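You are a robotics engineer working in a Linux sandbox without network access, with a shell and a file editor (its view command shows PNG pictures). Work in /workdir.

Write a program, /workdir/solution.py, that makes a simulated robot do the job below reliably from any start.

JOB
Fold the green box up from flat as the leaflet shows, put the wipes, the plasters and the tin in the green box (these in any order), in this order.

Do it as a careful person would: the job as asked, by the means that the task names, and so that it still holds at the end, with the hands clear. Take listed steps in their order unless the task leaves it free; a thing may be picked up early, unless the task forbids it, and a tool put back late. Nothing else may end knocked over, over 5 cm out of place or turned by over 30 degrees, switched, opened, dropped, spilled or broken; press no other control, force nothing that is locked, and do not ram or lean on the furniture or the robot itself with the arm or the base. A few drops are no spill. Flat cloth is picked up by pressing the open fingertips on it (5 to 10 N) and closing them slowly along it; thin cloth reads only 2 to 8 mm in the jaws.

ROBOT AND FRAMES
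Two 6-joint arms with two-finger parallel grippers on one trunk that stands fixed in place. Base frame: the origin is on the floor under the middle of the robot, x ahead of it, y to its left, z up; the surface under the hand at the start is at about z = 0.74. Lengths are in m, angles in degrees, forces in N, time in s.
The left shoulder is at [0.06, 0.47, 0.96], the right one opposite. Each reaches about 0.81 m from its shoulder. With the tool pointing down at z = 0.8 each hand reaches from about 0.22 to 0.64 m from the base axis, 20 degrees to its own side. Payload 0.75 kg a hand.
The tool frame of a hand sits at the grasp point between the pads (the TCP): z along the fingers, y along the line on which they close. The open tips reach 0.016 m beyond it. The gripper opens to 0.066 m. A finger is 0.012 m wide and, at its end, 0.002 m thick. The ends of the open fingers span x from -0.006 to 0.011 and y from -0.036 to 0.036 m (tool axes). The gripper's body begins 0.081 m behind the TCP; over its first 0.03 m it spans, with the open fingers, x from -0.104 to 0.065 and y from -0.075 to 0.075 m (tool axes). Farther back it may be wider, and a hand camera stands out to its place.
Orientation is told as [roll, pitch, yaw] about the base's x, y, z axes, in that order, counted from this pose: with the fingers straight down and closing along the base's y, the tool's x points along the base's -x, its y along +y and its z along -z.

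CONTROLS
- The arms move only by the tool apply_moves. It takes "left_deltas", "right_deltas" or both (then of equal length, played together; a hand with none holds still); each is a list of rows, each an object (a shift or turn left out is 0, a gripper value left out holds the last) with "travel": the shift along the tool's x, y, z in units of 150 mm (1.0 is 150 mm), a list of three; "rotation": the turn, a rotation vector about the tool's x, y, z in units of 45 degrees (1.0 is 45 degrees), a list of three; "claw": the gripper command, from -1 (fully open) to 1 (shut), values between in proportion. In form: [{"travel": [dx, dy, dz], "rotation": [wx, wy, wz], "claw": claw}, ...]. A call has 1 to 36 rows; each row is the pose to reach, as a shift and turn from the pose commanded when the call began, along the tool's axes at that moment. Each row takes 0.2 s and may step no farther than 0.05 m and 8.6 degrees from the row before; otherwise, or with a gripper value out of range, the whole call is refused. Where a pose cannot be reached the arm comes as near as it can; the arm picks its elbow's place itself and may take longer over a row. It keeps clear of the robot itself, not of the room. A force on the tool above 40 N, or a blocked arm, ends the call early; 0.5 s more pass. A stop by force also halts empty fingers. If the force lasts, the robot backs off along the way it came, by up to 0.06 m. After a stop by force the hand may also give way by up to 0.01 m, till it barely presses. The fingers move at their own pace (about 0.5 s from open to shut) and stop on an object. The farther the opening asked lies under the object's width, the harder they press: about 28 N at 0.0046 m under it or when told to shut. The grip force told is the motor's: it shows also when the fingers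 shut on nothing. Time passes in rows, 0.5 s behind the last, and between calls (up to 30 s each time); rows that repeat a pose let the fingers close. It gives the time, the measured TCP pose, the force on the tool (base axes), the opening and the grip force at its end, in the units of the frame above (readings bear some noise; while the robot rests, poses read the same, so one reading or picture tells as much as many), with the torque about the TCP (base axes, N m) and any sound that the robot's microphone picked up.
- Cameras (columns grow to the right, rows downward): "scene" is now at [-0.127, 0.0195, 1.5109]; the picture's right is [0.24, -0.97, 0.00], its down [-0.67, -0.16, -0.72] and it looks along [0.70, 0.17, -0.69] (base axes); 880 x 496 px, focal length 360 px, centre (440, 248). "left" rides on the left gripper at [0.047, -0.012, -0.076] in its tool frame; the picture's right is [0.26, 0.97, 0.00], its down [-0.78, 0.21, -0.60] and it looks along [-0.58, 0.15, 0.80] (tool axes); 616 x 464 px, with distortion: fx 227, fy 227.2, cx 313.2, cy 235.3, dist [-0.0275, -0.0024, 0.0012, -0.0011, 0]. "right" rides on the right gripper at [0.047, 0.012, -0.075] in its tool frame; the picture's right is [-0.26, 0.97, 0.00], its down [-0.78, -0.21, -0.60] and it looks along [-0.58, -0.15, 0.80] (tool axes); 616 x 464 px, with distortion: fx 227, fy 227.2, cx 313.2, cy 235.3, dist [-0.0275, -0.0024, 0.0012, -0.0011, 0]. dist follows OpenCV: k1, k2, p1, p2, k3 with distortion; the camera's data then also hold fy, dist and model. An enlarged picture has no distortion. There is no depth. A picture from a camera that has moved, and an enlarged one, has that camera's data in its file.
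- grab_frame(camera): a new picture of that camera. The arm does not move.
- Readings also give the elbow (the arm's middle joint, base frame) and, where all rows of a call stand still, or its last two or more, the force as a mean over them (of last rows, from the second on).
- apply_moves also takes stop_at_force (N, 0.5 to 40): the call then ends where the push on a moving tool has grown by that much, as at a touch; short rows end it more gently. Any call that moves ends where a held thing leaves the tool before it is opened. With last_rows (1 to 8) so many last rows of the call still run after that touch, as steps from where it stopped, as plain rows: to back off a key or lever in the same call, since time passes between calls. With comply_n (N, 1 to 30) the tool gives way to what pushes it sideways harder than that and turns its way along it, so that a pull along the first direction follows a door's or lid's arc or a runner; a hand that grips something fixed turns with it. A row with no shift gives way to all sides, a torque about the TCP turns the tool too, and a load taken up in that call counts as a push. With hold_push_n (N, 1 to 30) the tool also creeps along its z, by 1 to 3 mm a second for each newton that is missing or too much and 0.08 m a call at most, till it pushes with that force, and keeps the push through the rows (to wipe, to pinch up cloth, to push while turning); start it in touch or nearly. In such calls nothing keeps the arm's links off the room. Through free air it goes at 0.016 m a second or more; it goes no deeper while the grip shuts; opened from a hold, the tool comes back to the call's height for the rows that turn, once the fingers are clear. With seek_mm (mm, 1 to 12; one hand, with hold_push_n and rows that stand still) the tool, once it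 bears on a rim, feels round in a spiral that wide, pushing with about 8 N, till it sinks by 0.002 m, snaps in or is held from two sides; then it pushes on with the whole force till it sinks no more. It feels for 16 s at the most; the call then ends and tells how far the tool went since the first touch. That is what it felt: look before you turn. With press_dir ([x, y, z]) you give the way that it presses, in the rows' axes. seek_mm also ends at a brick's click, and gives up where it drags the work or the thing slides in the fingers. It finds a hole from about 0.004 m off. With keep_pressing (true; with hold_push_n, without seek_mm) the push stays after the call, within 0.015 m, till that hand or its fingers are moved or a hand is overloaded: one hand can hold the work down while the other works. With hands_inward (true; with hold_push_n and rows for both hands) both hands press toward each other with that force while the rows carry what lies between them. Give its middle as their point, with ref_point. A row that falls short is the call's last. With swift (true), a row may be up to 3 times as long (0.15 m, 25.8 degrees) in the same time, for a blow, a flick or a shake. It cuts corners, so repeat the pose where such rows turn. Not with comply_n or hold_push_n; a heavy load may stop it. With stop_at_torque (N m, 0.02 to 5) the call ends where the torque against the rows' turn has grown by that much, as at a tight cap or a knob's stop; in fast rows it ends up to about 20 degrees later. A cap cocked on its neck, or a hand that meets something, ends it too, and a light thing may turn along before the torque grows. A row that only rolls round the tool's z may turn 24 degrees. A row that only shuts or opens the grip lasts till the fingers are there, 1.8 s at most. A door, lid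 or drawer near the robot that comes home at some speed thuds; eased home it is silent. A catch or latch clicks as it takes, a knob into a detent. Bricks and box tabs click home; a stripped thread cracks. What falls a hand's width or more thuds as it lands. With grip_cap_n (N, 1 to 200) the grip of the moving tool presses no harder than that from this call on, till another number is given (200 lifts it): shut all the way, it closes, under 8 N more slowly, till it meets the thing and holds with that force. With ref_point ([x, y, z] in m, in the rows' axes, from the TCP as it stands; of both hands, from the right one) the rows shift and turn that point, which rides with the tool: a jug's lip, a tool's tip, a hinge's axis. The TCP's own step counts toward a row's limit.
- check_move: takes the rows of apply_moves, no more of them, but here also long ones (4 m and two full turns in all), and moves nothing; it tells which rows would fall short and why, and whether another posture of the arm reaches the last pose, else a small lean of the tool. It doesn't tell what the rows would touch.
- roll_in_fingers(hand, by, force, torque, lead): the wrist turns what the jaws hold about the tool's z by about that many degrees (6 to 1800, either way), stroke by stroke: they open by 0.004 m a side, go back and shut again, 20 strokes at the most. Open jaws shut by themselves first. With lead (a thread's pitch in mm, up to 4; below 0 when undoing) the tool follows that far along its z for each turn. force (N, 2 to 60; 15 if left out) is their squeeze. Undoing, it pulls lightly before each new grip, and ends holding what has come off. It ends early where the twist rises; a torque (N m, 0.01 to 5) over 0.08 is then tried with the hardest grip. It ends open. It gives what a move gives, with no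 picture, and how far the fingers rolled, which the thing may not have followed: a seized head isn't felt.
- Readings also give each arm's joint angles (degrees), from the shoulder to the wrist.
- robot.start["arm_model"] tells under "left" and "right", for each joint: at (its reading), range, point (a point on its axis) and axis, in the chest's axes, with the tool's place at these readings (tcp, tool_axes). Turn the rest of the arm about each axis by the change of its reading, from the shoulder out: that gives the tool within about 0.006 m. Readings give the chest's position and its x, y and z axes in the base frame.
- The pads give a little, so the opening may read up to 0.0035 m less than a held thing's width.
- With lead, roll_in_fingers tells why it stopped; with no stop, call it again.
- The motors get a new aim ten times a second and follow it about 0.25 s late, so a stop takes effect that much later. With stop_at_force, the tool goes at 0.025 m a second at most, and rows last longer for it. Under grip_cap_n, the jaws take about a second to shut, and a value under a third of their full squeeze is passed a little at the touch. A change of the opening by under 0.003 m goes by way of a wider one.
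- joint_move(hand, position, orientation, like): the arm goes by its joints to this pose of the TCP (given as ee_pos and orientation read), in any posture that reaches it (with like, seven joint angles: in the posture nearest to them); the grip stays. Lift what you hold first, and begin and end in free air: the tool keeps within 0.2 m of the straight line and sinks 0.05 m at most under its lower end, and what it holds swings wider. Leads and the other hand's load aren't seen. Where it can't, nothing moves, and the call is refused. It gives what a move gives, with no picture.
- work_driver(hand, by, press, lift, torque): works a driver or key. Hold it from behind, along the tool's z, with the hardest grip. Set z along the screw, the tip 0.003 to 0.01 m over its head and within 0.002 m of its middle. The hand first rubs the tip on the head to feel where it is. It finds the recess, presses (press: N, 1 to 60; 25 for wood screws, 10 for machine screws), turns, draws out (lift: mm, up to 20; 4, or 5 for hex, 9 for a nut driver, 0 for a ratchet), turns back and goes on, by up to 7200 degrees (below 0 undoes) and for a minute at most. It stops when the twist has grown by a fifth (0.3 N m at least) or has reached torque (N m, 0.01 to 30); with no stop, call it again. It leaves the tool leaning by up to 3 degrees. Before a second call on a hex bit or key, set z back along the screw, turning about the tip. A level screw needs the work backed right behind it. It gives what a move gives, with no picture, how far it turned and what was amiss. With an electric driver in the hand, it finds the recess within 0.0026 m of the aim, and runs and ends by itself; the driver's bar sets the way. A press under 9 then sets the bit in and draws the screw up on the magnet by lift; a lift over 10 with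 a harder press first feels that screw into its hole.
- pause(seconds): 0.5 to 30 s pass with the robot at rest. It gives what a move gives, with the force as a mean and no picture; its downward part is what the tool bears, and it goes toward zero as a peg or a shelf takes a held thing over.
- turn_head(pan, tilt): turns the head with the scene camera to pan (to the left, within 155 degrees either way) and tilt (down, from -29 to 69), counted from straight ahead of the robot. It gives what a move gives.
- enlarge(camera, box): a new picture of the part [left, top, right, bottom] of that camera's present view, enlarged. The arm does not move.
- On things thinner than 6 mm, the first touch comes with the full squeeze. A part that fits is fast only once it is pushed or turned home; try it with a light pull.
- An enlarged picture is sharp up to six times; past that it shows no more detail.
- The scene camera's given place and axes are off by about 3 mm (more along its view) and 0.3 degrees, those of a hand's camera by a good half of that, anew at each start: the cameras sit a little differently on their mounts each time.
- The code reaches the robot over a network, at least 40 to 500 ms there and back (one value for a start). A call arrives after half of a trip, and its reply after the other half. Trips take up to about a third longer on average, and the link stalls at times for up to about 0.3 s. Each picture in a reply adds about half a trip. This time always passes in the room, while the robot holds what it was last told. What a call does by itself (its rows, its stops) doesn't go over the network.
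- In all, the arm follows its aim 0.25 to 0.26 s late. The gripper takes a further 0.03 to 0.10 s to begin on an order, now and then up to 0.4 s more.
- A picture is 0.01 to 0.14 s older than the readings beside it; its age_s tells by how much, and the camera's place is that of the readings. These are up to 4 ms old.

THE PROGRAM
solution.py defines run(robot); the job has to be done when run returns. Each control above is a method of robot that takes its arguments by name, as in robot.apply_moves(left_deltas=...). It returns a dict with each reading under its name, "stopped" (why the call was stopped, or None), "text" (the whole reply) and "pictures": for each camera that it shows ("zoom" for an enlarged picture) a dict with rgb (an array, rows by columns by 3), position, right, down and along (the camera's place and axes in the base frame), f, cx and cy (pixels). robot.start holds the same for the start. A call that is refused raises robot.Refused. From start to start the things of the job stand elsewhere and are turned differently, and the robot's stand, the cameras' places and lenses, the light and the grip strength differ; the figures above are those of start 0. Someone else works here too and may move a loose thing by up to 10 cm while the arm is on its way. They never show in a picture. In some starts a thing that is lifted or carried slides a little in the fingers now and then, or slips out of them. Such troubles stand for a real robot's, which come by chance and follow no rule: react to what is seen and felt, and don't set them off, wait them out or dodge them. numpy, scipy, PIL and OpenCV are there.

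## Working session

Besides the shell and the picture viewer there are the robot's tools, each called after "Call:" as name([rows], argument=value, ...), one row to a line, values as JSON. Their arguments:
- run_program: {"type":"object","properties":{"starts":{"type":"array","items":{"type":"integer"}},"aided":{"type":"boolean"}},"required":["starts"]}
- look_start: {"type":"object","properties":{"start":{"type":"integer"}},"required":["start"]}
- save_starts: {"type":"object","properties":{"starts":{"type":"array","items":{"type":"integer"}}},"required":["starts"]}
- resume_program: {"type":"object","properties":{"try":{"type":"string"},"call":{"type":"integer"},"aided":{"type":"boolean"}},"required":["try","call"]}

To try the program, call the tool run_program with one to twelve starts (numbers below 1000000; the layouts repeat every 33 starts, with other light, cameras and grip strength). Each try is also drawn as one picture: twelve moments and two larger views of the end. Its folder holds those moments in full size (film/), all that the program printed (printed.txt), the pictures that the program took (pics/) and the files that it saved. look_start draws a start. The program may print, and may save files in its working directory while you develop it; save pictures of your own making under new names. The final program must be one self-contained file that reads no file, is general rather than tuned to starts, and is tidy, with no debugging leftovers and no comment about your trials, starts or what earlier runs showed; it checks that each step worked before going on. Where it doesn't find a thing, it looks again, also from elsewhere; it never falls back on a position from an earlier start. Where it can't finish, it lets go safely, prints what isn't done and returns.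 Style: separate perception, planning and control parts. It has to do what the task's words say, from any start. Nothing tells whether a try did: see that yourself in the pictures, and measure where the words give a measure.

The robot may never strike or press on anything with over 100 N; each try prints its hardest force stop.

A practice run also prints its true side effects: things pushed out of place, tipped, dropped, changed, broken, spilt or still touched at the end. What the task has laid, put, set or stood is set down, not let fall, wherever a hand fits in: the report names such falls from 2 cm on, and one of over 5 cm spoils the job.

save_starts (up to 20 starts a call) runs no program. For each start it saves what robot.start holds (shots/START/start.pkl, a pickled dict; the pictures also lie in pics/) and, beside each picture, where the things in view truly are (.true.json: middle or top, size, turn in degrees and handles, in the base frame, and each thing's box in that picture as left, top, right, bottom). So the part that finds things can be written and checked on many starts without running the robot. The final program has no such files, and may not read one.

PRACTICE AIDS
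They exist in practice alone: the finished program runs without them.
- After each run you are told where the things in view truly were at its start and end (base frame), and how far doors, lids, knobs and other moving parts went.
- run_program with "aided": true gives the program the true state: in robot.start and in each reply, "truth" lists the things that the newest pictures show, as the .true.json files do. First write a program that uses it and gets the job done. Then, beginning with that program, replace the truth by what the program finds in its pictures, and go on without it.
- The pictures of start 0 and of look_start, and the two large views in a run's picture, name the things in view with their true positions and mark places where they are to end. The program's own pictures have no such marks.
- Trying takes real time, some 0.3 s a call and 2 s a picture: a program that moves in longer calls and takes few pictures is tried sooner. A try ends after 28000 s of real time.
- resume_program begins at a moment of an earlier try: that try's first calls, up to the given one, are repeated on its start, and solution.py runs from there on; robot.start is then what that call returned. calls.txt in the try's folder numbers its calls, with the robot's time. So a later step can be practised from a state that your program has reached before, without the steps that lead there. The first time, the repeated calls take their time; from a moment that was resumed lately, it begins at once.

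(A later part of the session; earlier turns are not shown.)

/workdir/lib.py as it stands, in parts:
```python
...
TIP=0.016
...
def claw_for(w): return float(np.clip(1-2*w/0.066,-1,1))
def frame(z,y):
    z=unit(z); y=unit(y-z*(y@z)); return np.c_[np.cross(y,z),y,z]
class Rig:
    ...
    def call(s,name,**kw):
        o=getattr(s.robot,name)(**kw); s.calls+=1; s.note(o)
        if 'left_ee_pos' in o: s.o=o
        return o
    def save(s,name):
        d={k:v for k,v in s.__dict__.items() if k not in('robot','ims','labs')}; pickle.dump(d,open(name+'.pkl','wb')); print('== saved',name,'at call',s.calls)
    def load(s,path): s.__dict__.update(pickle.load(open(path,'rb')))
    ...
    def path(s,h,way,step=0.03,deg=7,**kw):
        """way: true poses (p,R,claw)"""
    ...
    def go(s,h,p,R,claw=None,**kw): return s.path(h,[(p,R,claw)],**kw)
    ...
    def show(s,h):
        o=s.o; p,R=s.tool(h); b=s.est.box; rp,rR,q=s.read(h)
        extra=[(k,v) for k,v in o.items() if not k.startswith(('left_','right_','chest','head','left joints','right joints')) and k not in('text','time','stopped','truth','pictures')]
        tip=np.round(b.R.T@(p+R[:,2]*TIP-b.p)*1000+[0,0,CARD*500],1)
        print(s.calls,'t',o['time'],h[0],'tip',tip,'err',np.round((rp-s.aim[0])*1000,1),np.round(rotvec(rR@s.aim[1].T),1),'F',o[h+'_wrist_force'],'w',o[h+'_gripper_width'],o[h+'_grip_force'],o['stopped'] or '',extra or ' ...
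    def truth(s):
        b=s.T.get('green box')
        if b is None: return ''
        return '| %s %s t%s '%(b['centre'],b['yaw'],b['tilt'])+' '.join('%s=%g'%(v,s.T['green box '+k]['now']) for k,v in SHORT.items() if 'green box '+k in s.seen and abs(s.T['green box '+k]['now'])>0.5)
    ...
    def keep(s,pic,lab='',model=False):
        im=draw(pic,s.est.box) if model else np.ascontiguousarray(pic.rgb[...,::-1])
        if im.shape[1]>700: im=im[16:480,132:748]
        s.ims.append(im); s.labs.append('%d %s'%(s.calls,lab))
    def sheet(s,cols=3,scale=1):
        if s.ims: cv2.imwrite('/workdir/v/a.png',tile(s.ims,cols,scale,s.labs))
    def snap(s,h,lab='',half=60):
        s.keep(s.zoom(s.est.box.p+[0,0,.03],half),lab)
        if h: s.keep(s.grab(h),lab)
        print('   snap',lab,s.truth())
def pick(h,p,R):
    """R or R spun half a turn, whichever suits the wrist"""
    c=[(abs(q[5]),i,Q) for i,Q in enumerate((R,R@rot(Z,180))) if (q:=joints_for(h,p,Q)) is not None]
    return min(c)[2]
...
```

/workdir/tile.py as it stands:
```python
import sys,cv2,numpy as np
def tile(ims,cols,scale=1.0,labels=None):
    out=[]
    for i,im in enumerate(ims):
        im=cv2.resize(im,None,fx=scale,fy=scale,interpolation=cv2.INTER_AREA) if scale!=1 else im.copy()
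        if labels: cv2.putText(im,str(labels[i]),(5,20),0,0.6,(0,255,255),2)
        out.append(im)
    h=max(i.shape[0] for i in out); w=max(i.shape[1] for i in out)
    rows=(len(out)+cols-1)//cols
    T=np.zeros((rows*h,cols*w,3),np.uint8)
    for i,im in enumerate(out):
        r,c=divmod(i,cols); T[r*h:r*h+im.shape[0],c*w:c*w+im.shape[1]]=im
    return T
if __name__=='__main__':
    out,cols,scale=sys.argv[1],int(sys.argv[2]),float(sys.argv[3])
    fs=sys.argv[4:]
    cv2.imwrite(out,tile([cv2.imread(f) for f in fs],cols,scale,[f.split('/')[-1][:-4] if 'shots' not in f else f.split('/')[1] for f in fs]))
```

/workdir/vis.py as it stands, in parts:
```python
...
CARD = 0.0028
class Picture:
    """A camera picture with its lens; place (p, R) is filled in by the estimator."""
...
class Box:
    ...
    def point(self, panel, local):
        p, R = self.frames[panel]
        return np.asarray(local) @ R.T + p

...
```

Call:
run_program(starts=[9], aided=true)

```text
start 9: the program ran to its end; ended at 45 s after 40 calls; force stops 0; side effects: none; picture: runs/009_start9/film.png
truly, at the start (base frame, m): green box middle [0.352, 0.179, 0.741], turned -60.0 degrees; wipes middle [0.447, -0.154, 0.762], turned -46.0 degrees; green box inside top [0.356, 0.181, 0.743], turned -60.0 degrees; plasters middle [0.501, -0.095, 0.759], turned -42.0 degrees; tin middle [0.555, -0.036, 0.761], turned -42.0 degrees; green box front wall middle [0.273, 0.134, 0.741], turned to 0.0 degrees (shut 90.0, open 0.0); green box right front ear middle [0.335, 0.028, 0.741], turned to 0.0 degrees (shut 90.0, open 0.0); green box left outer wall middle [0.289, 0.289, 0.741], turned to 0.0 degrees (shut 90.0, open 0.0); green box left front ear middle [0.214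, 0.24, 0.741], turned to 0.0 degrees (shut 90.0, open 0.0); green box right inner wall middle [0.447, 0.012, 0.741], turned to 0.0 degrees (shut 90.0, open 0.0); green box back wall middle [0.431, 0.224, 0.741], turned to 0.0 degrees (shut 90.0, open 0.0); small bamboo board middle [0.504, -0.091, 0.743], turned -42.0 degrees; green box left wall top middle [0.273, 0.317, 0.741], turned to 0.0 degrees (shut 90.0, open 0.0); green box right wall top middle [0.431, 0.04, 0.741], turned to 0.0 degrees (shut 90.0, open 0.0); green box right outer wall middle [0.415, 0.068, 0.741], turned to 0.0 degrees (shut 90.0, open 0.0); green box left back ear middle [0.369, 0.329, 0.741], turned to 0.0 degrees (shut 90.0, open 0.0)
truly, at the end (base frame, m): green box middle [0.352, 0.178, 0.742], turned -60.0 degrees; wipes middle [0.447, -0.154, 0.762], turned -46.0 degrees; green box inside top [0.356, 0.18, 0.743], turned -60.0 degrees; plasters middle [0.501, -0.095, 0.759], turned -42.0 degrees; tin middle [0.555, -0.036, 0.761], turned -42.0 degrees; green box front wall middle [0.273, 0.133, 0.742], turned to 1.2 degrees (shut 90.0, open 0.0); green box left front ear middle [0.214, 0.24, 0.742], turned to 0.0 degrees (shut 90.0, open 0.0); green box left outer wall middle [0.289, 0.289, 0.742], turned to 0.1 degrees (shut 90.0, open 0.0); green box left wall top middle [0.273, 0.317, 0.742], turned to -0.0 degrees (shut 90.0, open 0.0); green box right front ear middle [0.335, 0.028, 0.742], turned to 0.0 degrees (shut 90.0, open 0.0); green box back wall middle [0.431, 0.223, 0.741], turned to -0.0 degrees (shut 90.0, open 0.0); green box left inner wall middle [0.257, 0.345, 0.742], turned to -0.0 degrees (shut 90.0, open 0.0); green box right outer wall middle [0.415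, 0.067, 0.742], turned to 0.0 degrees (shut 90.0, open 0.0); green box left back ear middle [0.369, 0.329, 0.741], turned to -0.0 degrees (shut 90.0, open 0.0); green box right wall top middle [0.431, 0.039, 0.742], turned to -0.0 degrees (shut 90.0, open 0.0); green box right back ear middle [0.49, 0.116, 0.742], turned to 0.0 degrees (shut 90.0, open 0.0)
truly, parts that move: green box front wall turns from 90 (shut) to 0 (open) degrees: 0 at the start, 0 to 1.2 on the way, 1.2 at the end; green box right front ear turns from 90 (shut) to 0 (open) degrees: 0 at the start, 0 to 0 on the way, 0 at the end; green box left outer wall turns from 90 (shut) to 0 (open) degrees: 0 at the start, 0 to 0.1 on the way, 0.1 at the end; green box left front ear turns from 90 (shut) to 0 (open) degrees: 0 at the start, 0 to 0 on the way, 0 at the end; green box right inner wall turns from 90 (shut) to 0 (open) degrees: 0 at the start, 0 to 0 on the way, 0 at the end; green box back wall turns from 90 (shut) to 0 (open) degrees: 0 at the start, 0 to 0 on the way, -0 at the end; green box left wall top turns from 90 (shut) to 0 (open) degrees: 0 at the start, 0 to 0 on the way, -0 at the end; green box right wall top turns from 90 (shut) to 0 (open) degrees: 0 at the start, 0 to 0 on the way, -0 at the end
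 t 22.9 l tip [-29.6 -90.6  11.3] err [ 0.1 -0.4 -0.6] [-0.  -0.1 -0.4] F [1.6, -1.4, -0.2] w 0.0659 0.1   | [0.352, 0.179, 0.741] -60.0 t0 
   snap above | [0.352, 0.179, 0.741] -60.0 t0 
17 t 24.6 l tip [-28.9 -91.2   7.7] err [-0.1 -1.2  1.8] [-0.3 -0.2  0.4] F [-0.4, -0.3, 0.8] w 0.0659 0.0   | [0.352, 0.179, 0.741] -60.0 t0 
18 t 25.6 l tip [-29.9 -91.    3.1] err [-0.5 -0.3  1.2] [-0.1 -0.1  0.4] F [-0.3, 0.7, 1.7] w 0.0659 0.0   | [0.352, 0.179, 0.741] -60.0 t0 
19 t 26.6 l tip [-29.6 -91.1   1.5] err [-0.4 -0.6  2.6] [-0.2 -0.1  0.5] F [-1.1, 2.0, 7.6] w 0.0659 0.1   | [0.352, 0.179, 0.741] -60.0 t0 
20 t 27.5 l tip [-29.4 -91.    1.3] err [-0.2 -0.7  5.4] [-0.2 -0.2  0.8] F [-4.5, 4.7, 18.6] w 0.0658 0.0   | [0.352, 0.179, 0.741] -60.0 t0 
21 t 28.5 l tip [-29.2 -90.8   1.3] err [-0.1 -0.8  8.4] [-0.3 -0.3  1. ] F [-5.7, 7.2, 25.0] w 0.0658 0.0   | [0.352, 0.178, 0.742] -60.0 t0 
   snap down | [0.352, 0.178, 0.742] -60.0 t0 
== saved down at call 23
24 t 30.3 l tip [-28.8 -88.1   1. ] err [-0.2 -1.2  8. ] [-0.4 -0.4  1.4] F [-4.9, 7.2, 24.2] w 0.0604 8.6   | [0.352, 0.178, 0.742] -60.0 t0 
25 t 31.2 l tip [-28.8 -88.1   1. ] err [-0.2 -1.2  8. ] [-0.4 -0.4  1.4] F [-5.3, 6.2, 24.0] w 0.0604 6.4   | [0.352, 0.178, 0.742] -60.0 t0 
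   snap pinch | [0.352, 0.178, 0.742] -60.0 t0 
28 t 33.9 l tip [-28.8 -86.    4.5] err [ 1.7 -0.1  8.1] [-0.7 -0.4  1.2] F [-3.9, 6.7, 22.5] w 0.0548 0.1   | [0.352, 0.178, 0.742] -60.0 t0 F=1.2
29 t 35.0 l tip [-28.9 -85.4   6.9] err [1.6 0.  7.9] [-0.4 -0.8  1.2] F [-2.3, 6.5, 22.2] w 0.0547 0.1   | [0.352, 0.178, 0.742] -60.0 t0 F=1.2
30 t 36.6 l tip [-28.5 -83.9  11.8] err [ 2.1 -0.2  7.8] [-0.4 -0.5  1.2] F [-2.1, 6.6, 21.7] w 0.0539 0.0   | [0.352, 0.178, 0.742] -60.0 t0 F=1.2
   snap roll20 | [0.352, 0.178, 0.742] -60.0 t0 F=1.2
33 t 39.0 l tip [-28.3 -82.2  16.5] err [ 1.8 -0.5  7.8] [-0.2 -0.4  1.3] F [-0.8, 4.8, 19.1] w 0.0538 0.0   | [0.352, 0.178, 0.742] -60.0 t0 F=1.2
34 t 40.6 l tip [-28.3 -79.   20.6] err [ 2.  -0.4  7.6] [-0.3  0.   1.2] F [-0.9, 4.6, 18.5] w 0.0534 0.1   | [0.352, 0.178, 0.742] -60.0 t0 F=1.2
   snap roll40 | [0.352, 0.178, 0.742] -60.0 t0 F=1.2
37 t 42.4 l tip [-28.4 -83.5  24.9] err [ 0.3 -1.6 -1.1] [-0.1  0.4  0.8] F [2.4, -2.4, 4.2] w 0.0654 0.1   | [0.352, 0.178, 0.741] -60.0 t0 F=1.2
38 t 43.8 l tip [-36.2 -85.4  96.2] err [ -5.1   3.8 -10.1] [1.1 1.1 0.2] F [-0.5, -0.1, -2.3] w 0.0662 0.0   | [0.352, 0.178, 0.742] -60.0 t0 F=1.2
   snap off | [0.352, 0.178, 0.742] -60.0 t0 F=1.2
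```

```bash
cd /workdir; R=$(ls -d runs/* | tail -1); cut -c1-200 $R/printed.txt | head -16
```

```text
1 t 2.5 r tip [ 299.4 -398.5  985.6] err [-0.5  1.4  0.2] [ 0.4  0.2 -0.3] F [2.3, 0.9, 1.3] w 0.0661 0.0   | [0.352, 0.179, 0.741] -60.0 t0 
[89]
[99]
[105]
calib left [ 0.1195  0.1466  0.0428 -1.869   0.8924  0.2004  0.0018 -0.0041  0.0009  0.0043  0.0807 -0.043 ] [-0.0006  0.0005  0.0006  0.079   0.0327  0.0321]
== saved cal at call 9
10 t 18.8 l tip [-30.9 -88.7  43.2] err [1.1 1.7 1.3] [-0.2  0.   0.2] F [-1.0, 2.0, -0.5] w 0.0659 0.0   | [0.352, 0.179, 0.741] -60.0 t0 
11 t 20.0 l tip [-27.8 -88.9  15.9] err [ 2.5 -1.   4. ] [-0.3 -0.2  0. ] F [-0.5, -0.1, 0.6] w 0.0659 0.1   | [0.352, 0.179, 0.741] -60.0 t0 
12 t 20.9 l tip [-28.5 -89.5  11.9] err [ 1.5 -0.7  0. ] [-0.  -0.2  0.2] F [-0.8, -0.3, 0.9] w 0.0659 0.0   | [0.352, 0.179, 0.741] -60.0 t0 
13 t 21.9 l tip [-28.4 -90.2  11.8] err [ 1.  -1.2 -0.1] [-0.1 -0.1 -0.4] F [-0.8, 0.3, 0.5] w 0.0659 0.1   | [0.352, 0.179, 0.741] -60.0 t0 
14 t 22.9 l tip [-29.6 -90.6  11.3] err [ 0.1 -0.4 -0.6] [-0.  -0.1 -0.4] F [1.6, -1.4, -0.2] w 0.0659 0.1   | [0.352, 0.179, 0.741] -60.0 t0 
   snap above | [0.352, 0.179, 0.741] -60.0 t0 
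17 t 24.6 l tip [-28.9 -91.2   7.7] err [-0.1 -1.2  1.8] [-0.3 -0.2  0.4] F [-0.4, -0.3, 0.8] w 0.0659 0.0   | [0.352, 0.179, 0.741] -60.0 t0 
18 t 25.6 l tip [-29.9 -91.    3.1] err [-0.5 -0.3  1.2] [-0.1 -0.1  0.4] F [-0.3, 0.7, 1.7] w 0.0659 0.0   | [0.352, 0.179, 0.741] -60.0 t0 
19 t 26.6 l tip [-29.6 -91.1   1.5] err [-0.4 -0.6  2.6] [-0.2 -0.1  0.5] F [-1.1, 2.0, 7.6] w 0.0659 0.1   | [0.352, 0.179, 0.741] -60.0 t0 
20 t 27.5 l tip [-29.4 -91.    1.3] err [-0.2 -0.7  5.4] [-0.2 -0.2  0.8] F [-4.5, 4.7, 18.6] w 0.0658 0.0   | [0.352, 0.179, 0.741] -60.0 t0 
```

View /workdir/v/a.png

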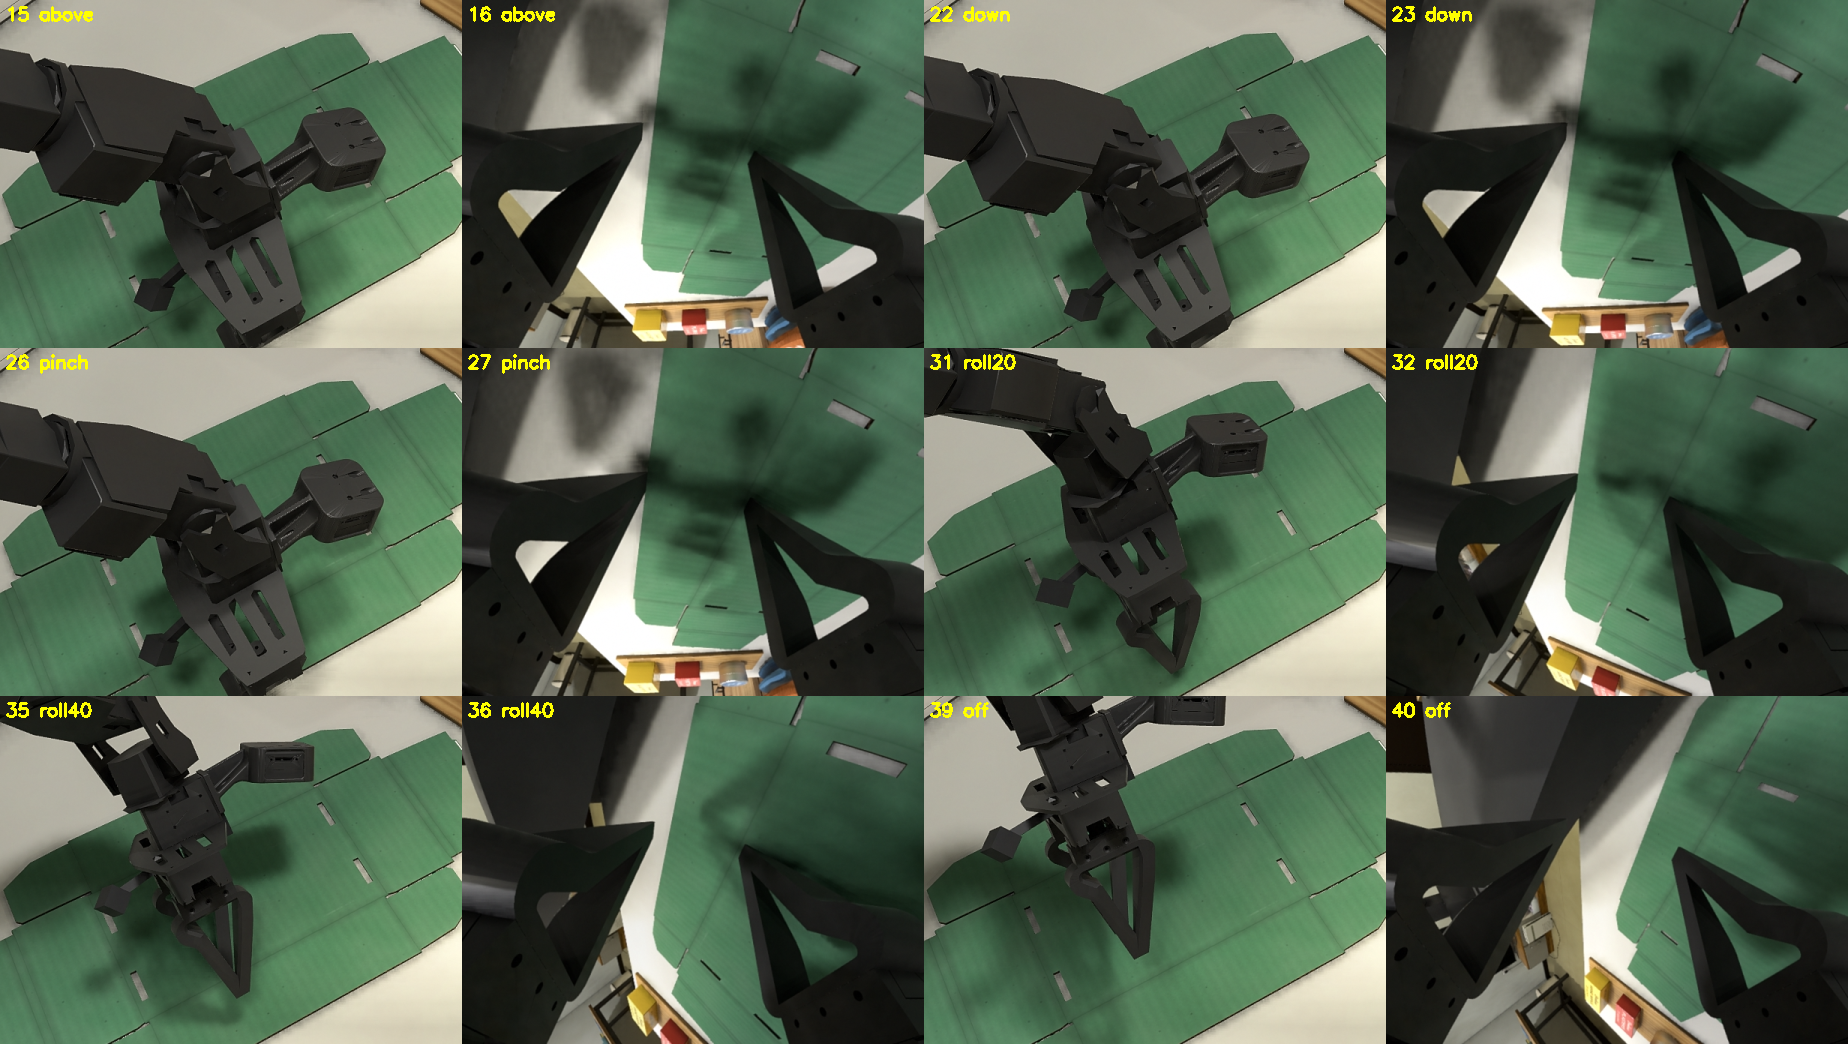

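```bash
cd /workdir; rm -f v/a.png; cat > solution.py <<'E'
import os,sys
sys.path.insert(0,"/workdir")
from lib import *
def run(robot):
    g=Rig(robot); h='left'; g.load('/workdir/runs/009_start9/down.pkl')
    b=g.est.box
    out=-b.R[:,1]; axis=np.cross(out,Z)
    R=pick(h,b.p,frame(-Z,out))
    inner=b.point('base',[-0.03,-0.0575,CARD/2])
    def pose(roll,press,w=0.066):
        Rr=rot(axis,roll)@R; o=rot(axis,roll)@out
        return inner+o*w/2-Rr[:,2]*TIP-Z*press,Rr
    def hz():
        o=g.call('enlarge',camera=h,box=[190,130,290,205]); g.keep(Picture(o['pictures']['zoom'],h),'z')
    for cap,d in((3,0.006),(12,0.008)):
        g.go(h,*pose(-2.5,d)); g.go(h,*pose(-2.5,d,0.06),claw=claw_for(0.054),grip_cap_n=cap); hz()
        for a in(-1,0,1,2,3,5,8):
            g.go(h,*pose(a,d,0.06))
            if a in(1,3): hz()
        g.go(h,*pose(0,-0.01),claw=-1); g.go(h,*pose(-2.5,-0.004))
    g.sheet(3,0.6)
E
```

```text
(no output)
```

Call:
resume_program(try="009_start9", call=23, aided=true)

```text
start 9: the program ran to its end; ended at 56 s after 28 calls; force stops 0; side effects: none; picture: runs/010_start9/film.png
truly, at the start (base frame, m): green box middle [0.352, 0.179, 0.741], turned -60.0 degrees; wipes middle [0.447, -0.154, 0.762], turned -46.0 degrees; green box inside top [0.356, 0.181, 0.743], turned -60.0 degrees; plasters middle [0.501, -0.095, 0.759], turned -42.0 degrees; tin middle [0.555, -0.036, 0.761], turned -42.0 degrees; green box front wall middle [0.273, 0.134, 0.741], turned to 0.0 degrees (shut 90.0, open 0.0); green box right front ear middle [0.335, 0.028, 0.741], turned to 0.0 degrees (shut 90.0, open 0.0); green box left outer wall middle [0.289, 0.289, 0.741], turned to 0.0 degrees (shut 90.0, open 0.0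); green box left front ear middle [0.214, 0.24, 0.741], turned to 0.0 degrees (shut 90.0, open 0.0); green box right inner wall middle [0.447, 0.012, 0.741], turned to 0.0 degrees (shut 90.0, open 0.0); green box back wall middle [0.431, 0.224, 0.741], turned to 0.0 degrees (shut 90.0, open 0.0); small bamboo board middle [0.504, -0.091, 0.743], turned -42.0 degrees; green box left wall top middle [0.273, 0.317, 0.741], turned to 0.0 degrees (shut 90.0, open 0.0); green box right wall top middle [0.431, 0.04, 0.741], turned to 0.0 degrees (shut 90.0, open 0.0); green box right outer wall middle [0.415, 0.068, 0.741], turned to 0.0 degrees (shut 90.0, open 0.0); green box left back ear middle [0.369, 0.329, 0.741], turned to 0.0 degrees (shut 90.0, open 0.0)
truly, at the end (base frame, m): green box middle [0.353, 0.179, 0.742], turned -60.0 degrees; wipes middle [0.447, -0.154, 0.762], turned -46.0 degrees; plasters middle [0.501, -0.095, 0.759], turned -42.0 degrees; tin middle [0.555, -0.036, 0.761], turned -42.0 degrees; green box front wall middle [0.274, 0.134, 0.742], turned to 0.1 degrees (shut 90.0, open 0.0); green box left front ear middle [0.215, 0.241, 0.742], turned to 0.0 degrees (shut 90.0, open 0.0); green box left outer wall middle [0.29, 0.29, 0.742], turned to 0.3 degrees (shut 90.0, open 0.0); green box right front ear middle [0.336, 0.029, 0.742], turned to 0.0 degrees (shut 90.0, open 0.0); green box left wall top middle [0.274, 0.318, 0.742], turned to -0.0 degrees (shut 90.0, open 0.0); green box right outer wall middle [0.416, 0.068, 0.742], turned to 0.2 degrees (shut 90.0, open 0.0); green box left inner wall middle [0.258, 0.346, 0.742], turned to -0.0 degrees (shut 90.0, open 0.0); green box back wall middle [0.432, 0.224, 0.741], turned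 to -0.0 degrees (shut 90.0, open 0.0); green box left back ear middle [0.37, 0.329, 0.742], turned to 0.0 degrees (shut 90.0, open 0.0); green box right wall top middle [0.432, 0.04, 0.742], turned to -0.0 degrees (shut 90.0, open 0.0); green box right back ear middle [0.491, 0.117, 0.742], turned to 0.0 degrees (shut 90.0, open 0.0); green box right inner wall middle [0.448, 0.012, 0.742], turned to -0.0 degrees (shut 90.0, open 0.0)
truly, parts that move: green box front wall turns from 90 (shut) to 0 (open) degrees: 0 at the start, 0 to 11.1 on the way, 0.1 at the end; green box right front ear turns from 90 (shut) to 0 (open) degrees: 0 at the start, 0 to 0 on the way, 0 at the end; green box left outer wall turns from 90 (shut) to 0 (open) degrees: 0 at the start, 0 to 0.3 on the way, 0.3 at the end; green box left front ear turns from 90 (shut) to 0 (open) degrees: 0 at the start, 0 to 0 on the way, 0 at the end; green box right inner wall turns from 90 (shut) to 0 (open) degrees: 0 at the start, 0 to 0 on the way, -0 at the end; green box back wall turns from 90 (shut) to 0 (open) degrees: 0 at the start, 0 to 0 on the way, -0 at the end; green box left wall top turns from 90 (shut) to 0 (open) degrees: 0 at the start, 0 to 0 on the way, -0 at the end; green box right wall top turns from 90 (shut) to 0 (open) degrees: 0 at the start, 0 to 0 on the way, -0 at the end
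.178, 0.741] -60.0 t0 F=3.8
31 t 36.4 l tip [-28.7 -88.7   3.1] err [-0.7 -1.7  5.3] [-0.1 -0.6  0.8] F [-3.6, 4.2, 20.0] w 0.0598 2.9   | [0.352, 0.178, 0.741] -60.0 t0 F=4.4
32 t 37.4 l tip [-28.6 -88.8   3.6] err [-0.7 -1.8  5.2] [-0.3 -0.4  0.7] F [-3.6, 4.9, 21.8] w 0.0598 2.8   | [0.352, 0.178, 0.741] -60.0 t0 F=5.7
34 t 39.3 l tip [-28.9 -85.8   4.6] err [ 1.8 -0.   5.2] [-0.4 -0.4  0.3] F [-1.1, 3.5, 13.9] w 0.0531 0.0   | [0.352, 0.177, 0.742] -60.0 t0 
35 t 40.8 l tip [-29.1 -85.8   6. ] err [ 1.5 -0.   5. ] [-0.2 -0.5  0.3] F [-1.3, 3.8, 14.1] w 0.0533 0.1   | [0.352, 0.177, 0.742] -60.0 t0 
36 t 41.9 l tip [-33.  -91.7   5.4] err [-2.3  1.7 -7.5] [0.8 0.8 0.3] F [0.5, -2.2, -2.9] w 0.0658 0.1   | [0.353, 0.179, 0.741] -60.0 t0 
37 t 42.9 l tip [-30.  -91.3   5.3] err [-0.6 -0.4 -0. ] [-0.   0.1 -0.1] F [1.4, -0.3, 0.7] w 0.0658 0.1   | [0.353, 0.179, 0.741] -60.0 t0 
38 t 43.8 l tip [-28.3 -90.9   0.7] err [ 0.3 -1.6  7.4] [-0.4 -0.2  0.7] F [-3.9, 5.8, 24.6] w 0.0658 0.0   | [0.353, 0.179, 0.742] -60.0 t0 
39 t 45.3 l tip [-28.3 -88.5   0.6] err [-0.2 -1.9  7.1] [-0.3 -0.3  0.7] F [-2.6, 3.6, 18.3] w 0.0597 11.5   | [0.352, 0.178, 0.742] -60.0 t0 
41 t 46.7 l tip [-28.2 -88.4   1.4] err [-0.2 -1.9  7.1] [-0.3 -0.6  0.7] F [-4.5, 6.4, 23.5] w 0.0597 11.4   | [0.352, 0.178, 0.742] -60.0 t0 F=1.7
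42 t 47.6 l tip [-28.1 -88.4   1.8] err [-0.2 -2.   7. ] [-0.4 -0.6  0.7] F [-3.3, 4.6, 23.3] w 0.0595 10.9   | [0.352, 0.178, 0.742] -60.0 t0 F=2.8
43 t 48.6 l tip [-28.3 -88.5   2.5] err [-0.3 -1.9  7.2] [-0.3 -0.7  0.7] F [-4.6, 5.5, 24.0] w 0.0595 11.1   | [0.352, 0.178, 0.741] -60.0 t0 F=3.8
45 t 49.9 l tip [-28.2 -88.6   2.9] err [-0.4 -2.   7.1] [-0.3 -0.8  0.8] F [-3.2, 4.7, 23.9] w 0.059 10.8   | [0.352, 0.178, 0.741] -60.0 t0 F=4.7
46 t 50.9 l tip [-28.1 -88.5   3.6] err [-0.3 -2.1  7.2] [-0.3 -0.8  0.7] F [-3.6, 3.9, 20.5] w 0.059 11.0   | [0.353, 0.178, 0.741] -60.0 t0 F=5.8
48 t 52.3 l tip [-28.  -88.5   4.6] err [-0.3 -2.1  7.2] [-0.4 -0.7  0.7] F [-2.3, 2.6, 18.9] w 0.0589 10.4   | [0.353, 0.178, 0.741] -60.0 t0 F=8
49 t 53.2 l tip [-28.  -88.4   6.3] err [-0.3 -2.2  7.4] [-0.5 -0.7  0.8] F [-4.2, 3.5, 19.3] w 0.059 10.1   | [0.353, 0.178, 0.741] -60.0 t0 F=11.1
50 t 54.4 l tip [-33.5 -91.3   6.7] err [-2.3  2.4 -6.2] [0.6 0.5 0.3] F [1.6, -2.5, -1.5] w 0.0659 0.1   | [0.353, 0.179, 0.742] -60.0 t0 
51 t 55.4 l tip [-30.7 -91.6   6.3] err [-1.2  0.1  1. ] [-0.2  0.2  0. ] F [0.3, -1.3, 0.4] w 0.0659 0.0   | [0.353, 0.179, 0.742] -60.0 t0
```

```bash
cd /workdir; R=$(ls -d runs/* | tail -1); cut -c1-200 $R/printed.txt | head -9
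```

```text
24 t 30.3 l tip [-29.2 -91.    0.9] err [-0.1 -0.9  5.6] [-0.5 -0.   1.1] F [-3.4, 3.6, 18.1] w 0.0658 0.1   | [0.352, 0.178, 0.742] -60.0 t0 
25 t 31.7 l tip [-29.  -88.8   0.8] err [-0.8 -1.5  5.3] [-0.3 -0.3  0.8] F [-3.9, 4.9, 18.2] w 0.0604 3.0   | [0.352, 0.178, 0.742] -60.0 t0 
27 t 33.1 l tip [-28.9 -88.9   1.4] err [-1.  -1.6  5.1] [-0.2 -0.6  0.8] F [-4.0, 5.9, 21.8] w 0.0604 3.2   | [0.352, 0.178, 0.742] -60.0 t0 F=1.4
28 t 34.1 l tip [-28.7 -88.8   1.9] err [-0.8 -1.8  5.1] [-0.1 -0.5  0.8] F [-3.9, 3.2, 17.6] w 0.0599 3.7   | [0.352, 0.178, 0.741] -60.0 t0 F=2.4
29 t 35.0 l tip [-28.8 -88.7   2.8] err [-0.6 -1.6  5.5] [-0.3 -0.2  0.8] F [-4.2, 6.2, 21.6] w 0.0599 2.4   | [0.352, 0.178, 0.741] -60.0 t0 F=3.8
31 t 36.4 l tip [-28.7 -88.7   3.1] err [-0.7 -1.7  5.3] [-0.1 -0.6  0.8] F [-3.6, 4.2, 20.0] w 0.0598 2.9   | [0.352, 0.178, 0.741] -60.0 t0 F=4.4
32 t 37.4 l tip [-28.6 -88.8   3.6] err [-0.7 -1.8  5.2] [-0.3 -0.4  0.7] F [-3.6, 4.9, 21.8] w 0.0598 2.8   | [0.352, 0.178, 0.741] -60.0 t0 F=5.7
34 t 39.3 l tip [-28.9 -85.8   4.6] err [ 1.8 -0.   5.2] [-0.4 -0.4  0.3] F [-1.1, 3.5, 13.9] w 0.0531 0.0   | [0.352, 0.177, 0.742] -60.0 t0 
35 t 40.8 l tip [-29.1 -85.8   6. ] err [ 1.5 -0.   5. ] [-0.2 -0.5  0.3] F [-1.3, 3.8, 14.1] w 0.0533 0.1   | [0.352, 0.177, 0.742] -60.0 t0 
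```

View /workdir/v/a.png

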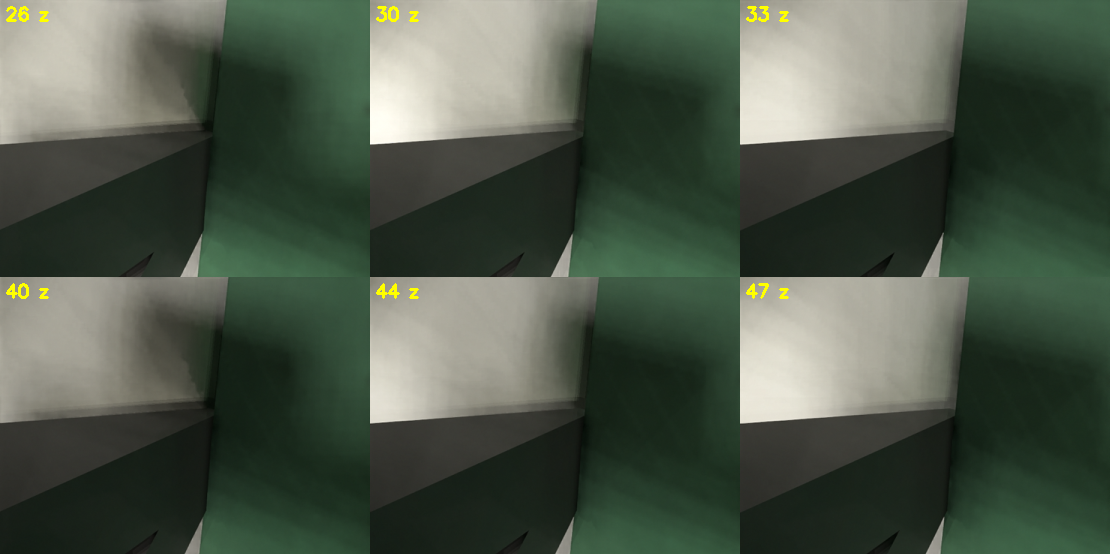

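```bash
cd /workdir; rm -f v/a.png
cat > solution.py <<'E'
import os,sys
sys.path.insert(0,"/workdir")
from lib import *
def run(robot):
    g=Rig(robot); h='left'; g.load('/workdir/runs/009_start9/down.pkl')
    b=g.est.box
    out=-b.R[:,1]; axis=np.cross(out,Z)
    R=pick(h,b.p,frame(-Z,out))
    inner=b.point('base',[-0.03,-0.0575,CARD/2])
    def pose(roll,press,w=0.066):
        Rr=rot(axis,roll)@R; o=rot(axis,roll)@out
        return inner+o*w/2-Rr[:,2]*TIP-Z*press,Rr
    d=0.007
    g.go(h,*pose(-2.5,d),quiet=True); g.go(h,*pose(-2.5,d,0.06),claw=claw_for(0.05),grip_cap_n=12)
    for a in(10,20,30,40,50):
        g.path(h,[(*pose(x,d,0.059),None) for x in (a-7.5,a-5,a-2.5,a)])
    g.snap(h,'50'); g.save('r50')
    g.go(h,*pose(50,d),claw=-1); g.snap(h,'open')
    g.call('pause',seconds=10); g.show(h)
    g.sheet(4,0.75)
E
```

```text
(no output)
```

Call:
resume_program(try="009_start9", call=23, aided=true)

```text
start 9: the program ran to its end; ended at 54 s after 13 calls; force stops 0; side effects: gift is still touched; gift front is still touched; picture: runs/011_start9/film.png
truly, at the start (base frame, m): green box middle [0.352, 0.179, 0.741], turned -60.0 degrees; wipes middle [0.447, -0.154, 0.762], turned -46.0 degrees; green box inside top [0.356, 0.181, 0.743], turned -60.0 degrees; plasters middle [0.501, -0.095, 0.759], turned -42.0 degrees; tin middle [0.555, -0.036, 0.761], turned -42.0 degrees; green box front wall middle [0.273, 0.134, 0.741], turned to 0.0 degrees (shut 90.0, open 0.0); green box right front ear middle [0.335, 0.028, 0.741], turned to 0.0 degrees (shut 90.0, open 0.0); green box left outer wall middle [0.289, 0.289, 0.741], turned to 0.0 degrees (shut 90.0, open 0.0); green box left front ear middle [0.214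, 0.24, 0.741], turned to 0.0 degrees (shut 90.0, open 0.0); green box right inner wall middle [0.447, 0.012, 0.741], turned to 0.0 degrees (shut 90.0, open 0.0); green box back wall middle [0.431, 0.224, 0.741], turned to 0.0 degrees (shut 90.0, open 0.0); small bamboo board middle [0.504, -0.091, 0.743], turned -42.0 degrees; green box left wall top middle [0.273, 0.317, 0.741], turned to 0.0 degrees (shut 90.0, open 0.0); green box right wall top middle [0.431, 0.04, 0.741], turned to 0.0 degrees (shut 90.0, open 0.0); green box right outer wall middle [0.415, 0.068, 0.741], turned to 0.0 degrees (shut 90.0, open 0.0); green box left back ear middle [0.369, 0.329, 0.741], turned to 0.0 degrees (shut 90.0, open 0.0)
truly, at the end (base frame, m): green box middle [0.352, 0.178, 0.742], turned -60.0 degrees; wipes middle [0.447, -0.154, 0.762], turned -46.0 degrees; green box inside top [0.355, 0.179, 0.743], turned -60.0 degrees; plasters middle [0.501, -0.095, 0.759], turned -42.0 degrees; tin middle [0.555, -0.036, 0.761], turned -42.0 degrees; green box front wall middle [0.273, 0.133, 0.743], turned to 3.6 degrees (shut 90.0, open 0.0); green box left front ear middle [0.214, 0.24, 0.743], turned to 0.0 degrees (shut 90.0, open 0.0); green box left outer wall middle [0.288, 0.288, 0.742], turned to 0.3 degrees (shut 90.0, open 0.0); green box left wall top middle [0.272, 0.316, 0.742], turned to -0.0 degrees (shut 90.0, open 0.0); green box right front ear middle [0.335, 0.027, 0.743], turned to 0.0 degrees (shut 90.0, open 0.0); green box back wall middle [0.43, 0.222, 0.742], turned to 0.0 degrees (shut 90.0, open 0.0); green box right outer wall middle [0.415, 0.067, 0.742], turned to 0.1 degrees (shut 90.0, open 0.0); green box left inner wall middle [0.257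, 0.344, 0.742], turned to -0.0 degrees (shut 90.0, open 0.0); green box left back ear middle [0.369, 0.328, 0.742], turned to 0.0 degrees (shut 90.0, open 0.0); green box right wall top middle [0.431, 0.039, 0.742], turned to -0.0 degrees (shut 90.0, open 0.0); green box right back ear middle [0.49, 0.115, 0.742], turned to -0.0 degrees (shut 90.0, open 0.0)
truly, parts that move: green box front wall turns from 90 (shut) to 0 (open) degrees: 0 at the start, 0 to 12.9 on the way, 3.6 at the end; green box right front ear turns from 90 (shut) to 0 (open) degrees: 0 at the start, 0 to 0 on the way, 0 at the end; green box left outer wall turns from 90 (shut) to 0 (open) degrees: 0 at the start, 0 to 0.3 on the way, 0.3 at the end; green box left front ear turns from 90 (shut) to 0 (open) degrees: 0 at the start, 0 to 0 on the way, 0 at the end; green box right inner wall turns from 90 (shut) to 0 (open) degrees: 0 at the start, 0 to 0 on the way, -0 at the end; green box back wall turns from 90 (shut) to 0 (open) degrees: 0 at the start, 0 to 0.1 on the way, 0 at the end; green box left wall top turns from 90 (shut) to 0 (open) degrees: 0 at the start, 0 to 0 on the way, -0 at the end; green box right wall top turns from 90 (shut) to 0 (open) degrees: 0 at the start, 0 to 0 on the way, -0 at the end
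25 t 31.7 l tip [-29.  -88.5   0.9] err [-0.5 -1.3  6.4] [-0.4 -0.2  1.1] F [-4.8, 5.2, 21.4] w 0.0604 12.0   | [0.352, 0.178, 0.742] -60.0 t0 
26 t 33.3 l tip [-28.8 -88.2   7.5] err [-1.1 -1.7  6.6] [-0.3 -0.5  1.3] F [-3.8, 4.8, 20.9] w 0.0595 10.2   | [0.352, 0.178, 0.741] -60.0 t0 F=12.9
27 t 35.4 l tip [-28.2 -87.5  11.4] err [-1.2 -2.5  5.6] [-0.7 -0.3  0. ] F [-1.7, 1.3, 12.4] w 0.0511 0.2   | [0.352, 0.178, 0.742] -60.0 t0 F=3.6
28 t 37.0 l tip [-28.6 -86.1  15.2] err [-2.1 -2.6  4.7] [-0.5 -0.5  0.1] F [-0.8, 0.3, 10.7] w 0.0491 0.0   | [0.351, 0.178, 0.742] -60.0 t0 F=3.6
29 t 38.6 l tip [-28.4 -83.5  18.8] err [-2.2 -2.9  4.1] [-0.6 -0.3  0.3] F [-0.3, -0.3, 10.1] w 0.0489 0.0   | [0.351, 0.178, 0.742] -60.0 t0 F=3.6
30 t 40.2 l tip [-28.4 -79.8  22.1] err [-2.1 -3.   3.7] [-0.6 -0.1  0. ] F [0.2, 0.3, 8.3] w 0.0488 0.1   | [0.351, 0.178, 0.742] -60.0 t0 F=3.6
   snap 50 | [0.351, 0.178, 0.742] -60.0 t0 F=3.6
== saved r50 at call 32
33 t 42.5 l tip [-27.8 -83.9  27.8] err [-3.2 -4.4  6.5] [-0.5  1.2  0.3] F [-1.9, 1.5, 17.4] w 0.0632 0.1   | [0.351, 0.178, 0.742] -60.0 t0 F=3.6
   snap open | [0.351, 0.178, 0.742] -60.0 t0 F=3.6
36 t 54.1 l tip [-27.5 -83.8  27.9] err [-3.  -4.5  6.6] [-0.5  1.1  0.5] F [-0.4, 0.6, 17.4] w 0.0632 0.0   | [0.352, 0.178, 0.742] -60.0 t0 F=3.6
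```

View /workdir/v/a.png

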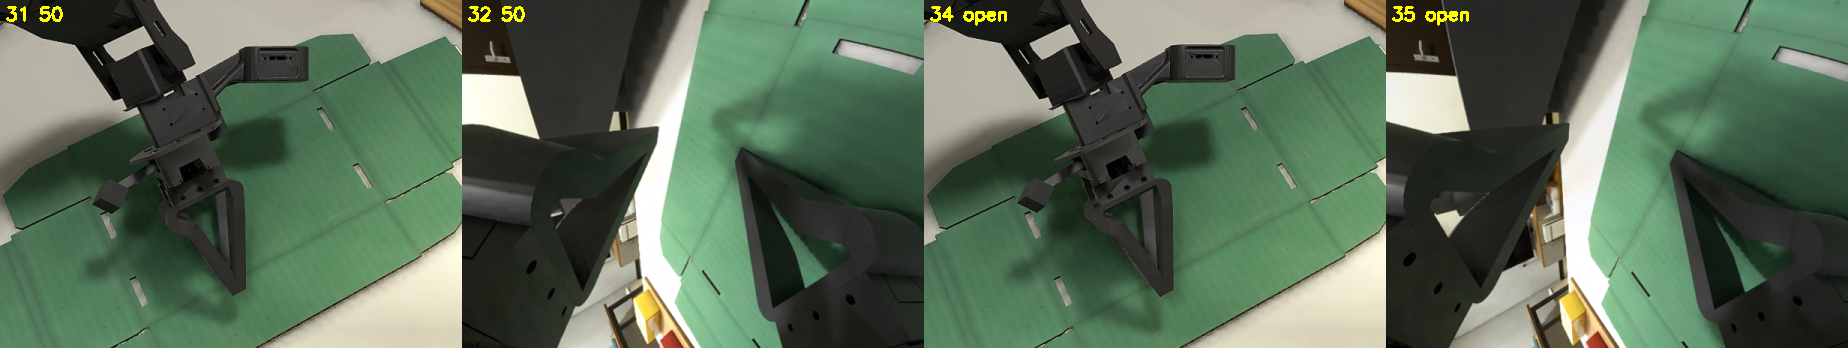

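```bash
cd /workdir; rm -f v/a.png; cat > solution.py <<'E'
import os,sys
sys.path.insert(0,"/workdir")
from lib import *
def run(robot):
    g=Rig(robot); h='left'; g.load('/workdir/runs/009_start9/down.pkl')
    b=g.est.box
    out=-b.R[:,1]; axis=np.cross(out,Z)
    R=pick(h,b.p,frame(-Z,out))
    inner=b.point('base',[-0.03,-0.0575,CARD/2])
    def pose(roll,press,w=0.066):
        Rr=rot(axis,roll)@R; o=rot(axis,roll)@out
        return inner+o*w/2-Rr[:,2]*TIP-Z*press,Rr
    F=lambda:g.T['green box front wall']['now']
    d=0.007
    for k,(cap,top) in enumerate(((12,12),(12,24),(12,40),(12,48),(12,48))):
        g.go(h,*pose(-2.5,d),quiet=True); g.go(h,*pose(-2.5,d,0.06),claw=claw_for(0.04),grip_cap_n=cap,quiet=True)
        log=[(F(),g.o['left_gripper_width'],g.o['left_grip_force'])]
        for a in range(4,top+1,4):
            g.path(h,[(*pose(x,d,g.o['left_gripper_width']),None) for x in (a-2,a)],quiet=True); log.append((F(),g.o['left_gripper_width'],g.o['left_grip_force']))
            if g.o['left_grip_force']<1: break
        print(' '.join('%g/%.1f/%.0f'%(a,w*1000,f) for a,w,f in log))
        if k>1: g.snap(h,'top')
        g.go(h,*pose(a,-0.001),claw=-1,quiet=True); g.go(h,*pose(a,-0.001),quiet=True); print('released',F())
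        g.go(h,*pose(-2.5,-0.003),quiet=True); print('back',F(),g.truth())
    g.save('end')
    g.sheet(4,0.6)
E
```

```text
(no output)
```

Call:
resume_program(try="009_start9", call=23, aided=true)

```text
start 9: the program ran to its end; ended at 106 s after 65 calls; force stops 1, the hardest at 40 N; side effects: none; picture: runs/012_start9/film.png
truly, at the start (base frame, m): green box middle [0.352, 0.179, 0.741], turned -60.0 degrees; wipes middle [0.447, -0.154, 0.762], turned -46.0 degrees; green box inside top [0.356, 0.181, 0.743], turned -60.0 degrees; plasters middle [0.501, -0.095, 0.759], turned -42.0 degrees; tin middle [0.555, -0.036, 0.761], turned -42.0 degrees; green box front wall middle [0.273, 0.134, 0.741], turned to 0.0 degrees (shut 90.0, open 0.0); green box right front ear middle [0.335, 0.028, 0.741], turned to 0.0 degrees (shut 90.0, open 0.0); green box left outer wall middle [0.289, 0.289, 0.741], turned to 0.0 degrees (shut 90.0, open 0.0); green box left front ear middle [0.214, 0.24, 0.741], turned to 0.0 degrees (shut 90.0, open 0.0); green box right inner wall middle [0.447, 0.012, 0.741], turned to 0.0 degrees (shut 90.0, open 0.0); green box back wall middle [0.431, 0.224, 0.741], turned to 0.0 degrees (shut 90.0, open 0.0); small bamboo board middle [0.504, -0.091, 0.743], turned -42.0 degrees; green box left wall top middle [0.273, 0.317, 0.741], turned to 0.0 degrees (shut 90.0, open 0.0); green box right wall top middle [0.431, 0.04, 0.741], turned to 0.0 degrees (shut 90.0, open 0.0); green box right outer wall middle [0.415, 0.068, 0.741], turned to 0.0 degrees (shut 90.0, open 0.0); green box left back ear middle [0.369, 0.329, 0.741], turned to 0.0 degrees (shut 90.0, open 0.0)
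truly, at the end (base frame, m): green box middle [0.349, 0.181, 0.742], turned -61.0 degrees; wipes middle [0.447, -0.154, 0.762], turned -46.0 degrees; plasters middle [0.501, -0.095, 0.759], turned -42.0 degrees; tin middle [0.555, -0.036, 0.761], turned -42.0 degrees; green box front wall middle [0.275, 0.14, 0.759], turned to 37.3 degrees (shut 90.0, open 0.0); green box left front ear middle [0.217, 0.248, 0.758], turned to 0.0 degrees (shut 90.0, open 0.0); green box left outer wall middle [0.287, 0.293, 0.742], turned to 0.4 degrees (shut 90.0, open 0.0); green box right front ear middle [0.335, 0.034, 0.758], turned to 0.3 degrees (shut 90.0, open 0.0); green box left wall top middle [0.272, 0.321, 0.742], turned to 0.0 degrees (shut 90.0, open 0.0); green box right outer wall middle [0.411, 0.07, 0.742], turned to 0.2 degrees (shut 90.0, open 0.0); green box back wall middle [0.428, 0.225, 0.742], turned to -0.0 degrees (shut 90.0, open 0.0); green box left inner wall middle [0.256, 0.349, 0.742], turned to -0.0 degrees (shut 90.0, open 0.0); green box left back ear middle [0.368, 0.331, 0.742], turned to 0.0 degrees (shut 90.0, open 0.0); green box right wall top middle [0.427, 0.041, 0.742], turned to -0.1 degrees (shut 90.0, open 0.0); green box right back ear middle [0.486, 0.117, 0.742], turned to 0.1 degrees (shut 90.0, open 0.0); green box right inner wall middle [0.442, 0.014, 0.742], turned to -0.1 degrees (shut 90.0, open 0.0)
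truly, parts that move: green box front wall turns from 90 (shut) to 0 (open) degrees: 0 at the start, 0 to 72.9 on the way, 37.3 at the end; green box right front ear turns from 90 (shut) to 0 (open) degrees: 0 at the start, 0 to 0.3 on the way, 0.3 at the end; green box left outer wall turns from 90 (shut) to 0 (open) degrees: 0 at the start, 0 to 0.5 on the way, 0.4 at the end; green box left front ear turns from 90 (shut) to 0 (open) degrees: 0 at the start, 0 to 0 on the way, 0 at the end; green box right inner wall turns from 90 (shut) to 0 (open) degrees: 0 at the start, -0.1 to 0 on the way, -0.1 at the end; green box back wall turns from 90 (shut) to 0 (open) degrees: 0 at the start, 0 to 0 on the way, -0 at the end; green box left wall top turns from 90 (shut) to 0 (open) degrees: 0 at the start, 0 to 0 on the way, 0 at the end; green box right wall top turns from 90 (shut) to 0 (open) degrees: 0 at the start, -0.1 to 0 on the way, -0.1 at the end
0.1/60.4/12 6.4/59.7/11 10.7/60.1/10 14.9/59.9/10
released 0.1
back 0.1 | [0.352, 0.179, 0.741] -60.0 t0 
0.1/60.6/12 6.9/60.0/11 11/60.1/11 15.1/59.7/10 19.4/59.4/12 22.3/55.1/12 4.4/40.5/0
released 4.5
back 4.8 | [0.352, 0.18, 0.741] -61.0 t0 F=4.8
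4.8/59.0/11 11.2/59.0/10 15.5/58.8/10 19.7/58.3/12 23.9/56.5/10 27.5/56.8/9 30.9/55.0/12 35.1/55.0/12 39.3/55.0/12 43/55.1/11 47.1/55.1/12
   snap top | [0.352, 0.179, 0.741] -61.0 t0 F=47.3
released 20.2
back 20.2 | [0.352, 0.181, 0.742] -61.0 t0 F=20.2
20.2/56.3/0 27/52.7/10 31.3/52.1/11 34.7/50.9/12 38.9/50.7/10 43.1/50.3/11 47.3/50.0/12 51.6/50.0/12 55.8/50.1/11 60/50.0/10 64.1/49.8/11 68.6/49.4/12 72.8/48.9/11
   snap top | [0.351, 0.179, 0.741] -61.0 t0 F=72.9
released 37.3
back 37.2 | [0.351, 0.181, 0.742] -61.0 t0 F=37.2
37.2/55.5/0 46.3/42.0/3 51.3/41.3/1 55.4/41.2/0
   snap top | [0.349, 0.179, 0.741] -61.0 t0 F=55.5
86 t 103.8 l tip [-27.5 -88.3   9.3] err [ 2.8 -1.1 -1.3] [-0.9 -0.  -0.1] F [-1.7, 1.6, 4.4] w 0.0602 0.0 stopped in row 1 (left hand): the force on the tool passed its limit at 40 N (the readings are from after the stop); the commanded pose is now the measured one [('stops so far', '1, the hardest at 40 N'), ('stopped in row 1 (left hand)', 'the force on the tool passed its limit at 40 N (the readings are from after the stop); the commanded pose is now the measured one')] | [0.351, 0.18, 0.742] -61.0 t0 F=37.3
released 37.3
back 37.3 | [0.349, 0.181, 0.742] -61.0 t0 F=37.3
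== saved end at call 88
```

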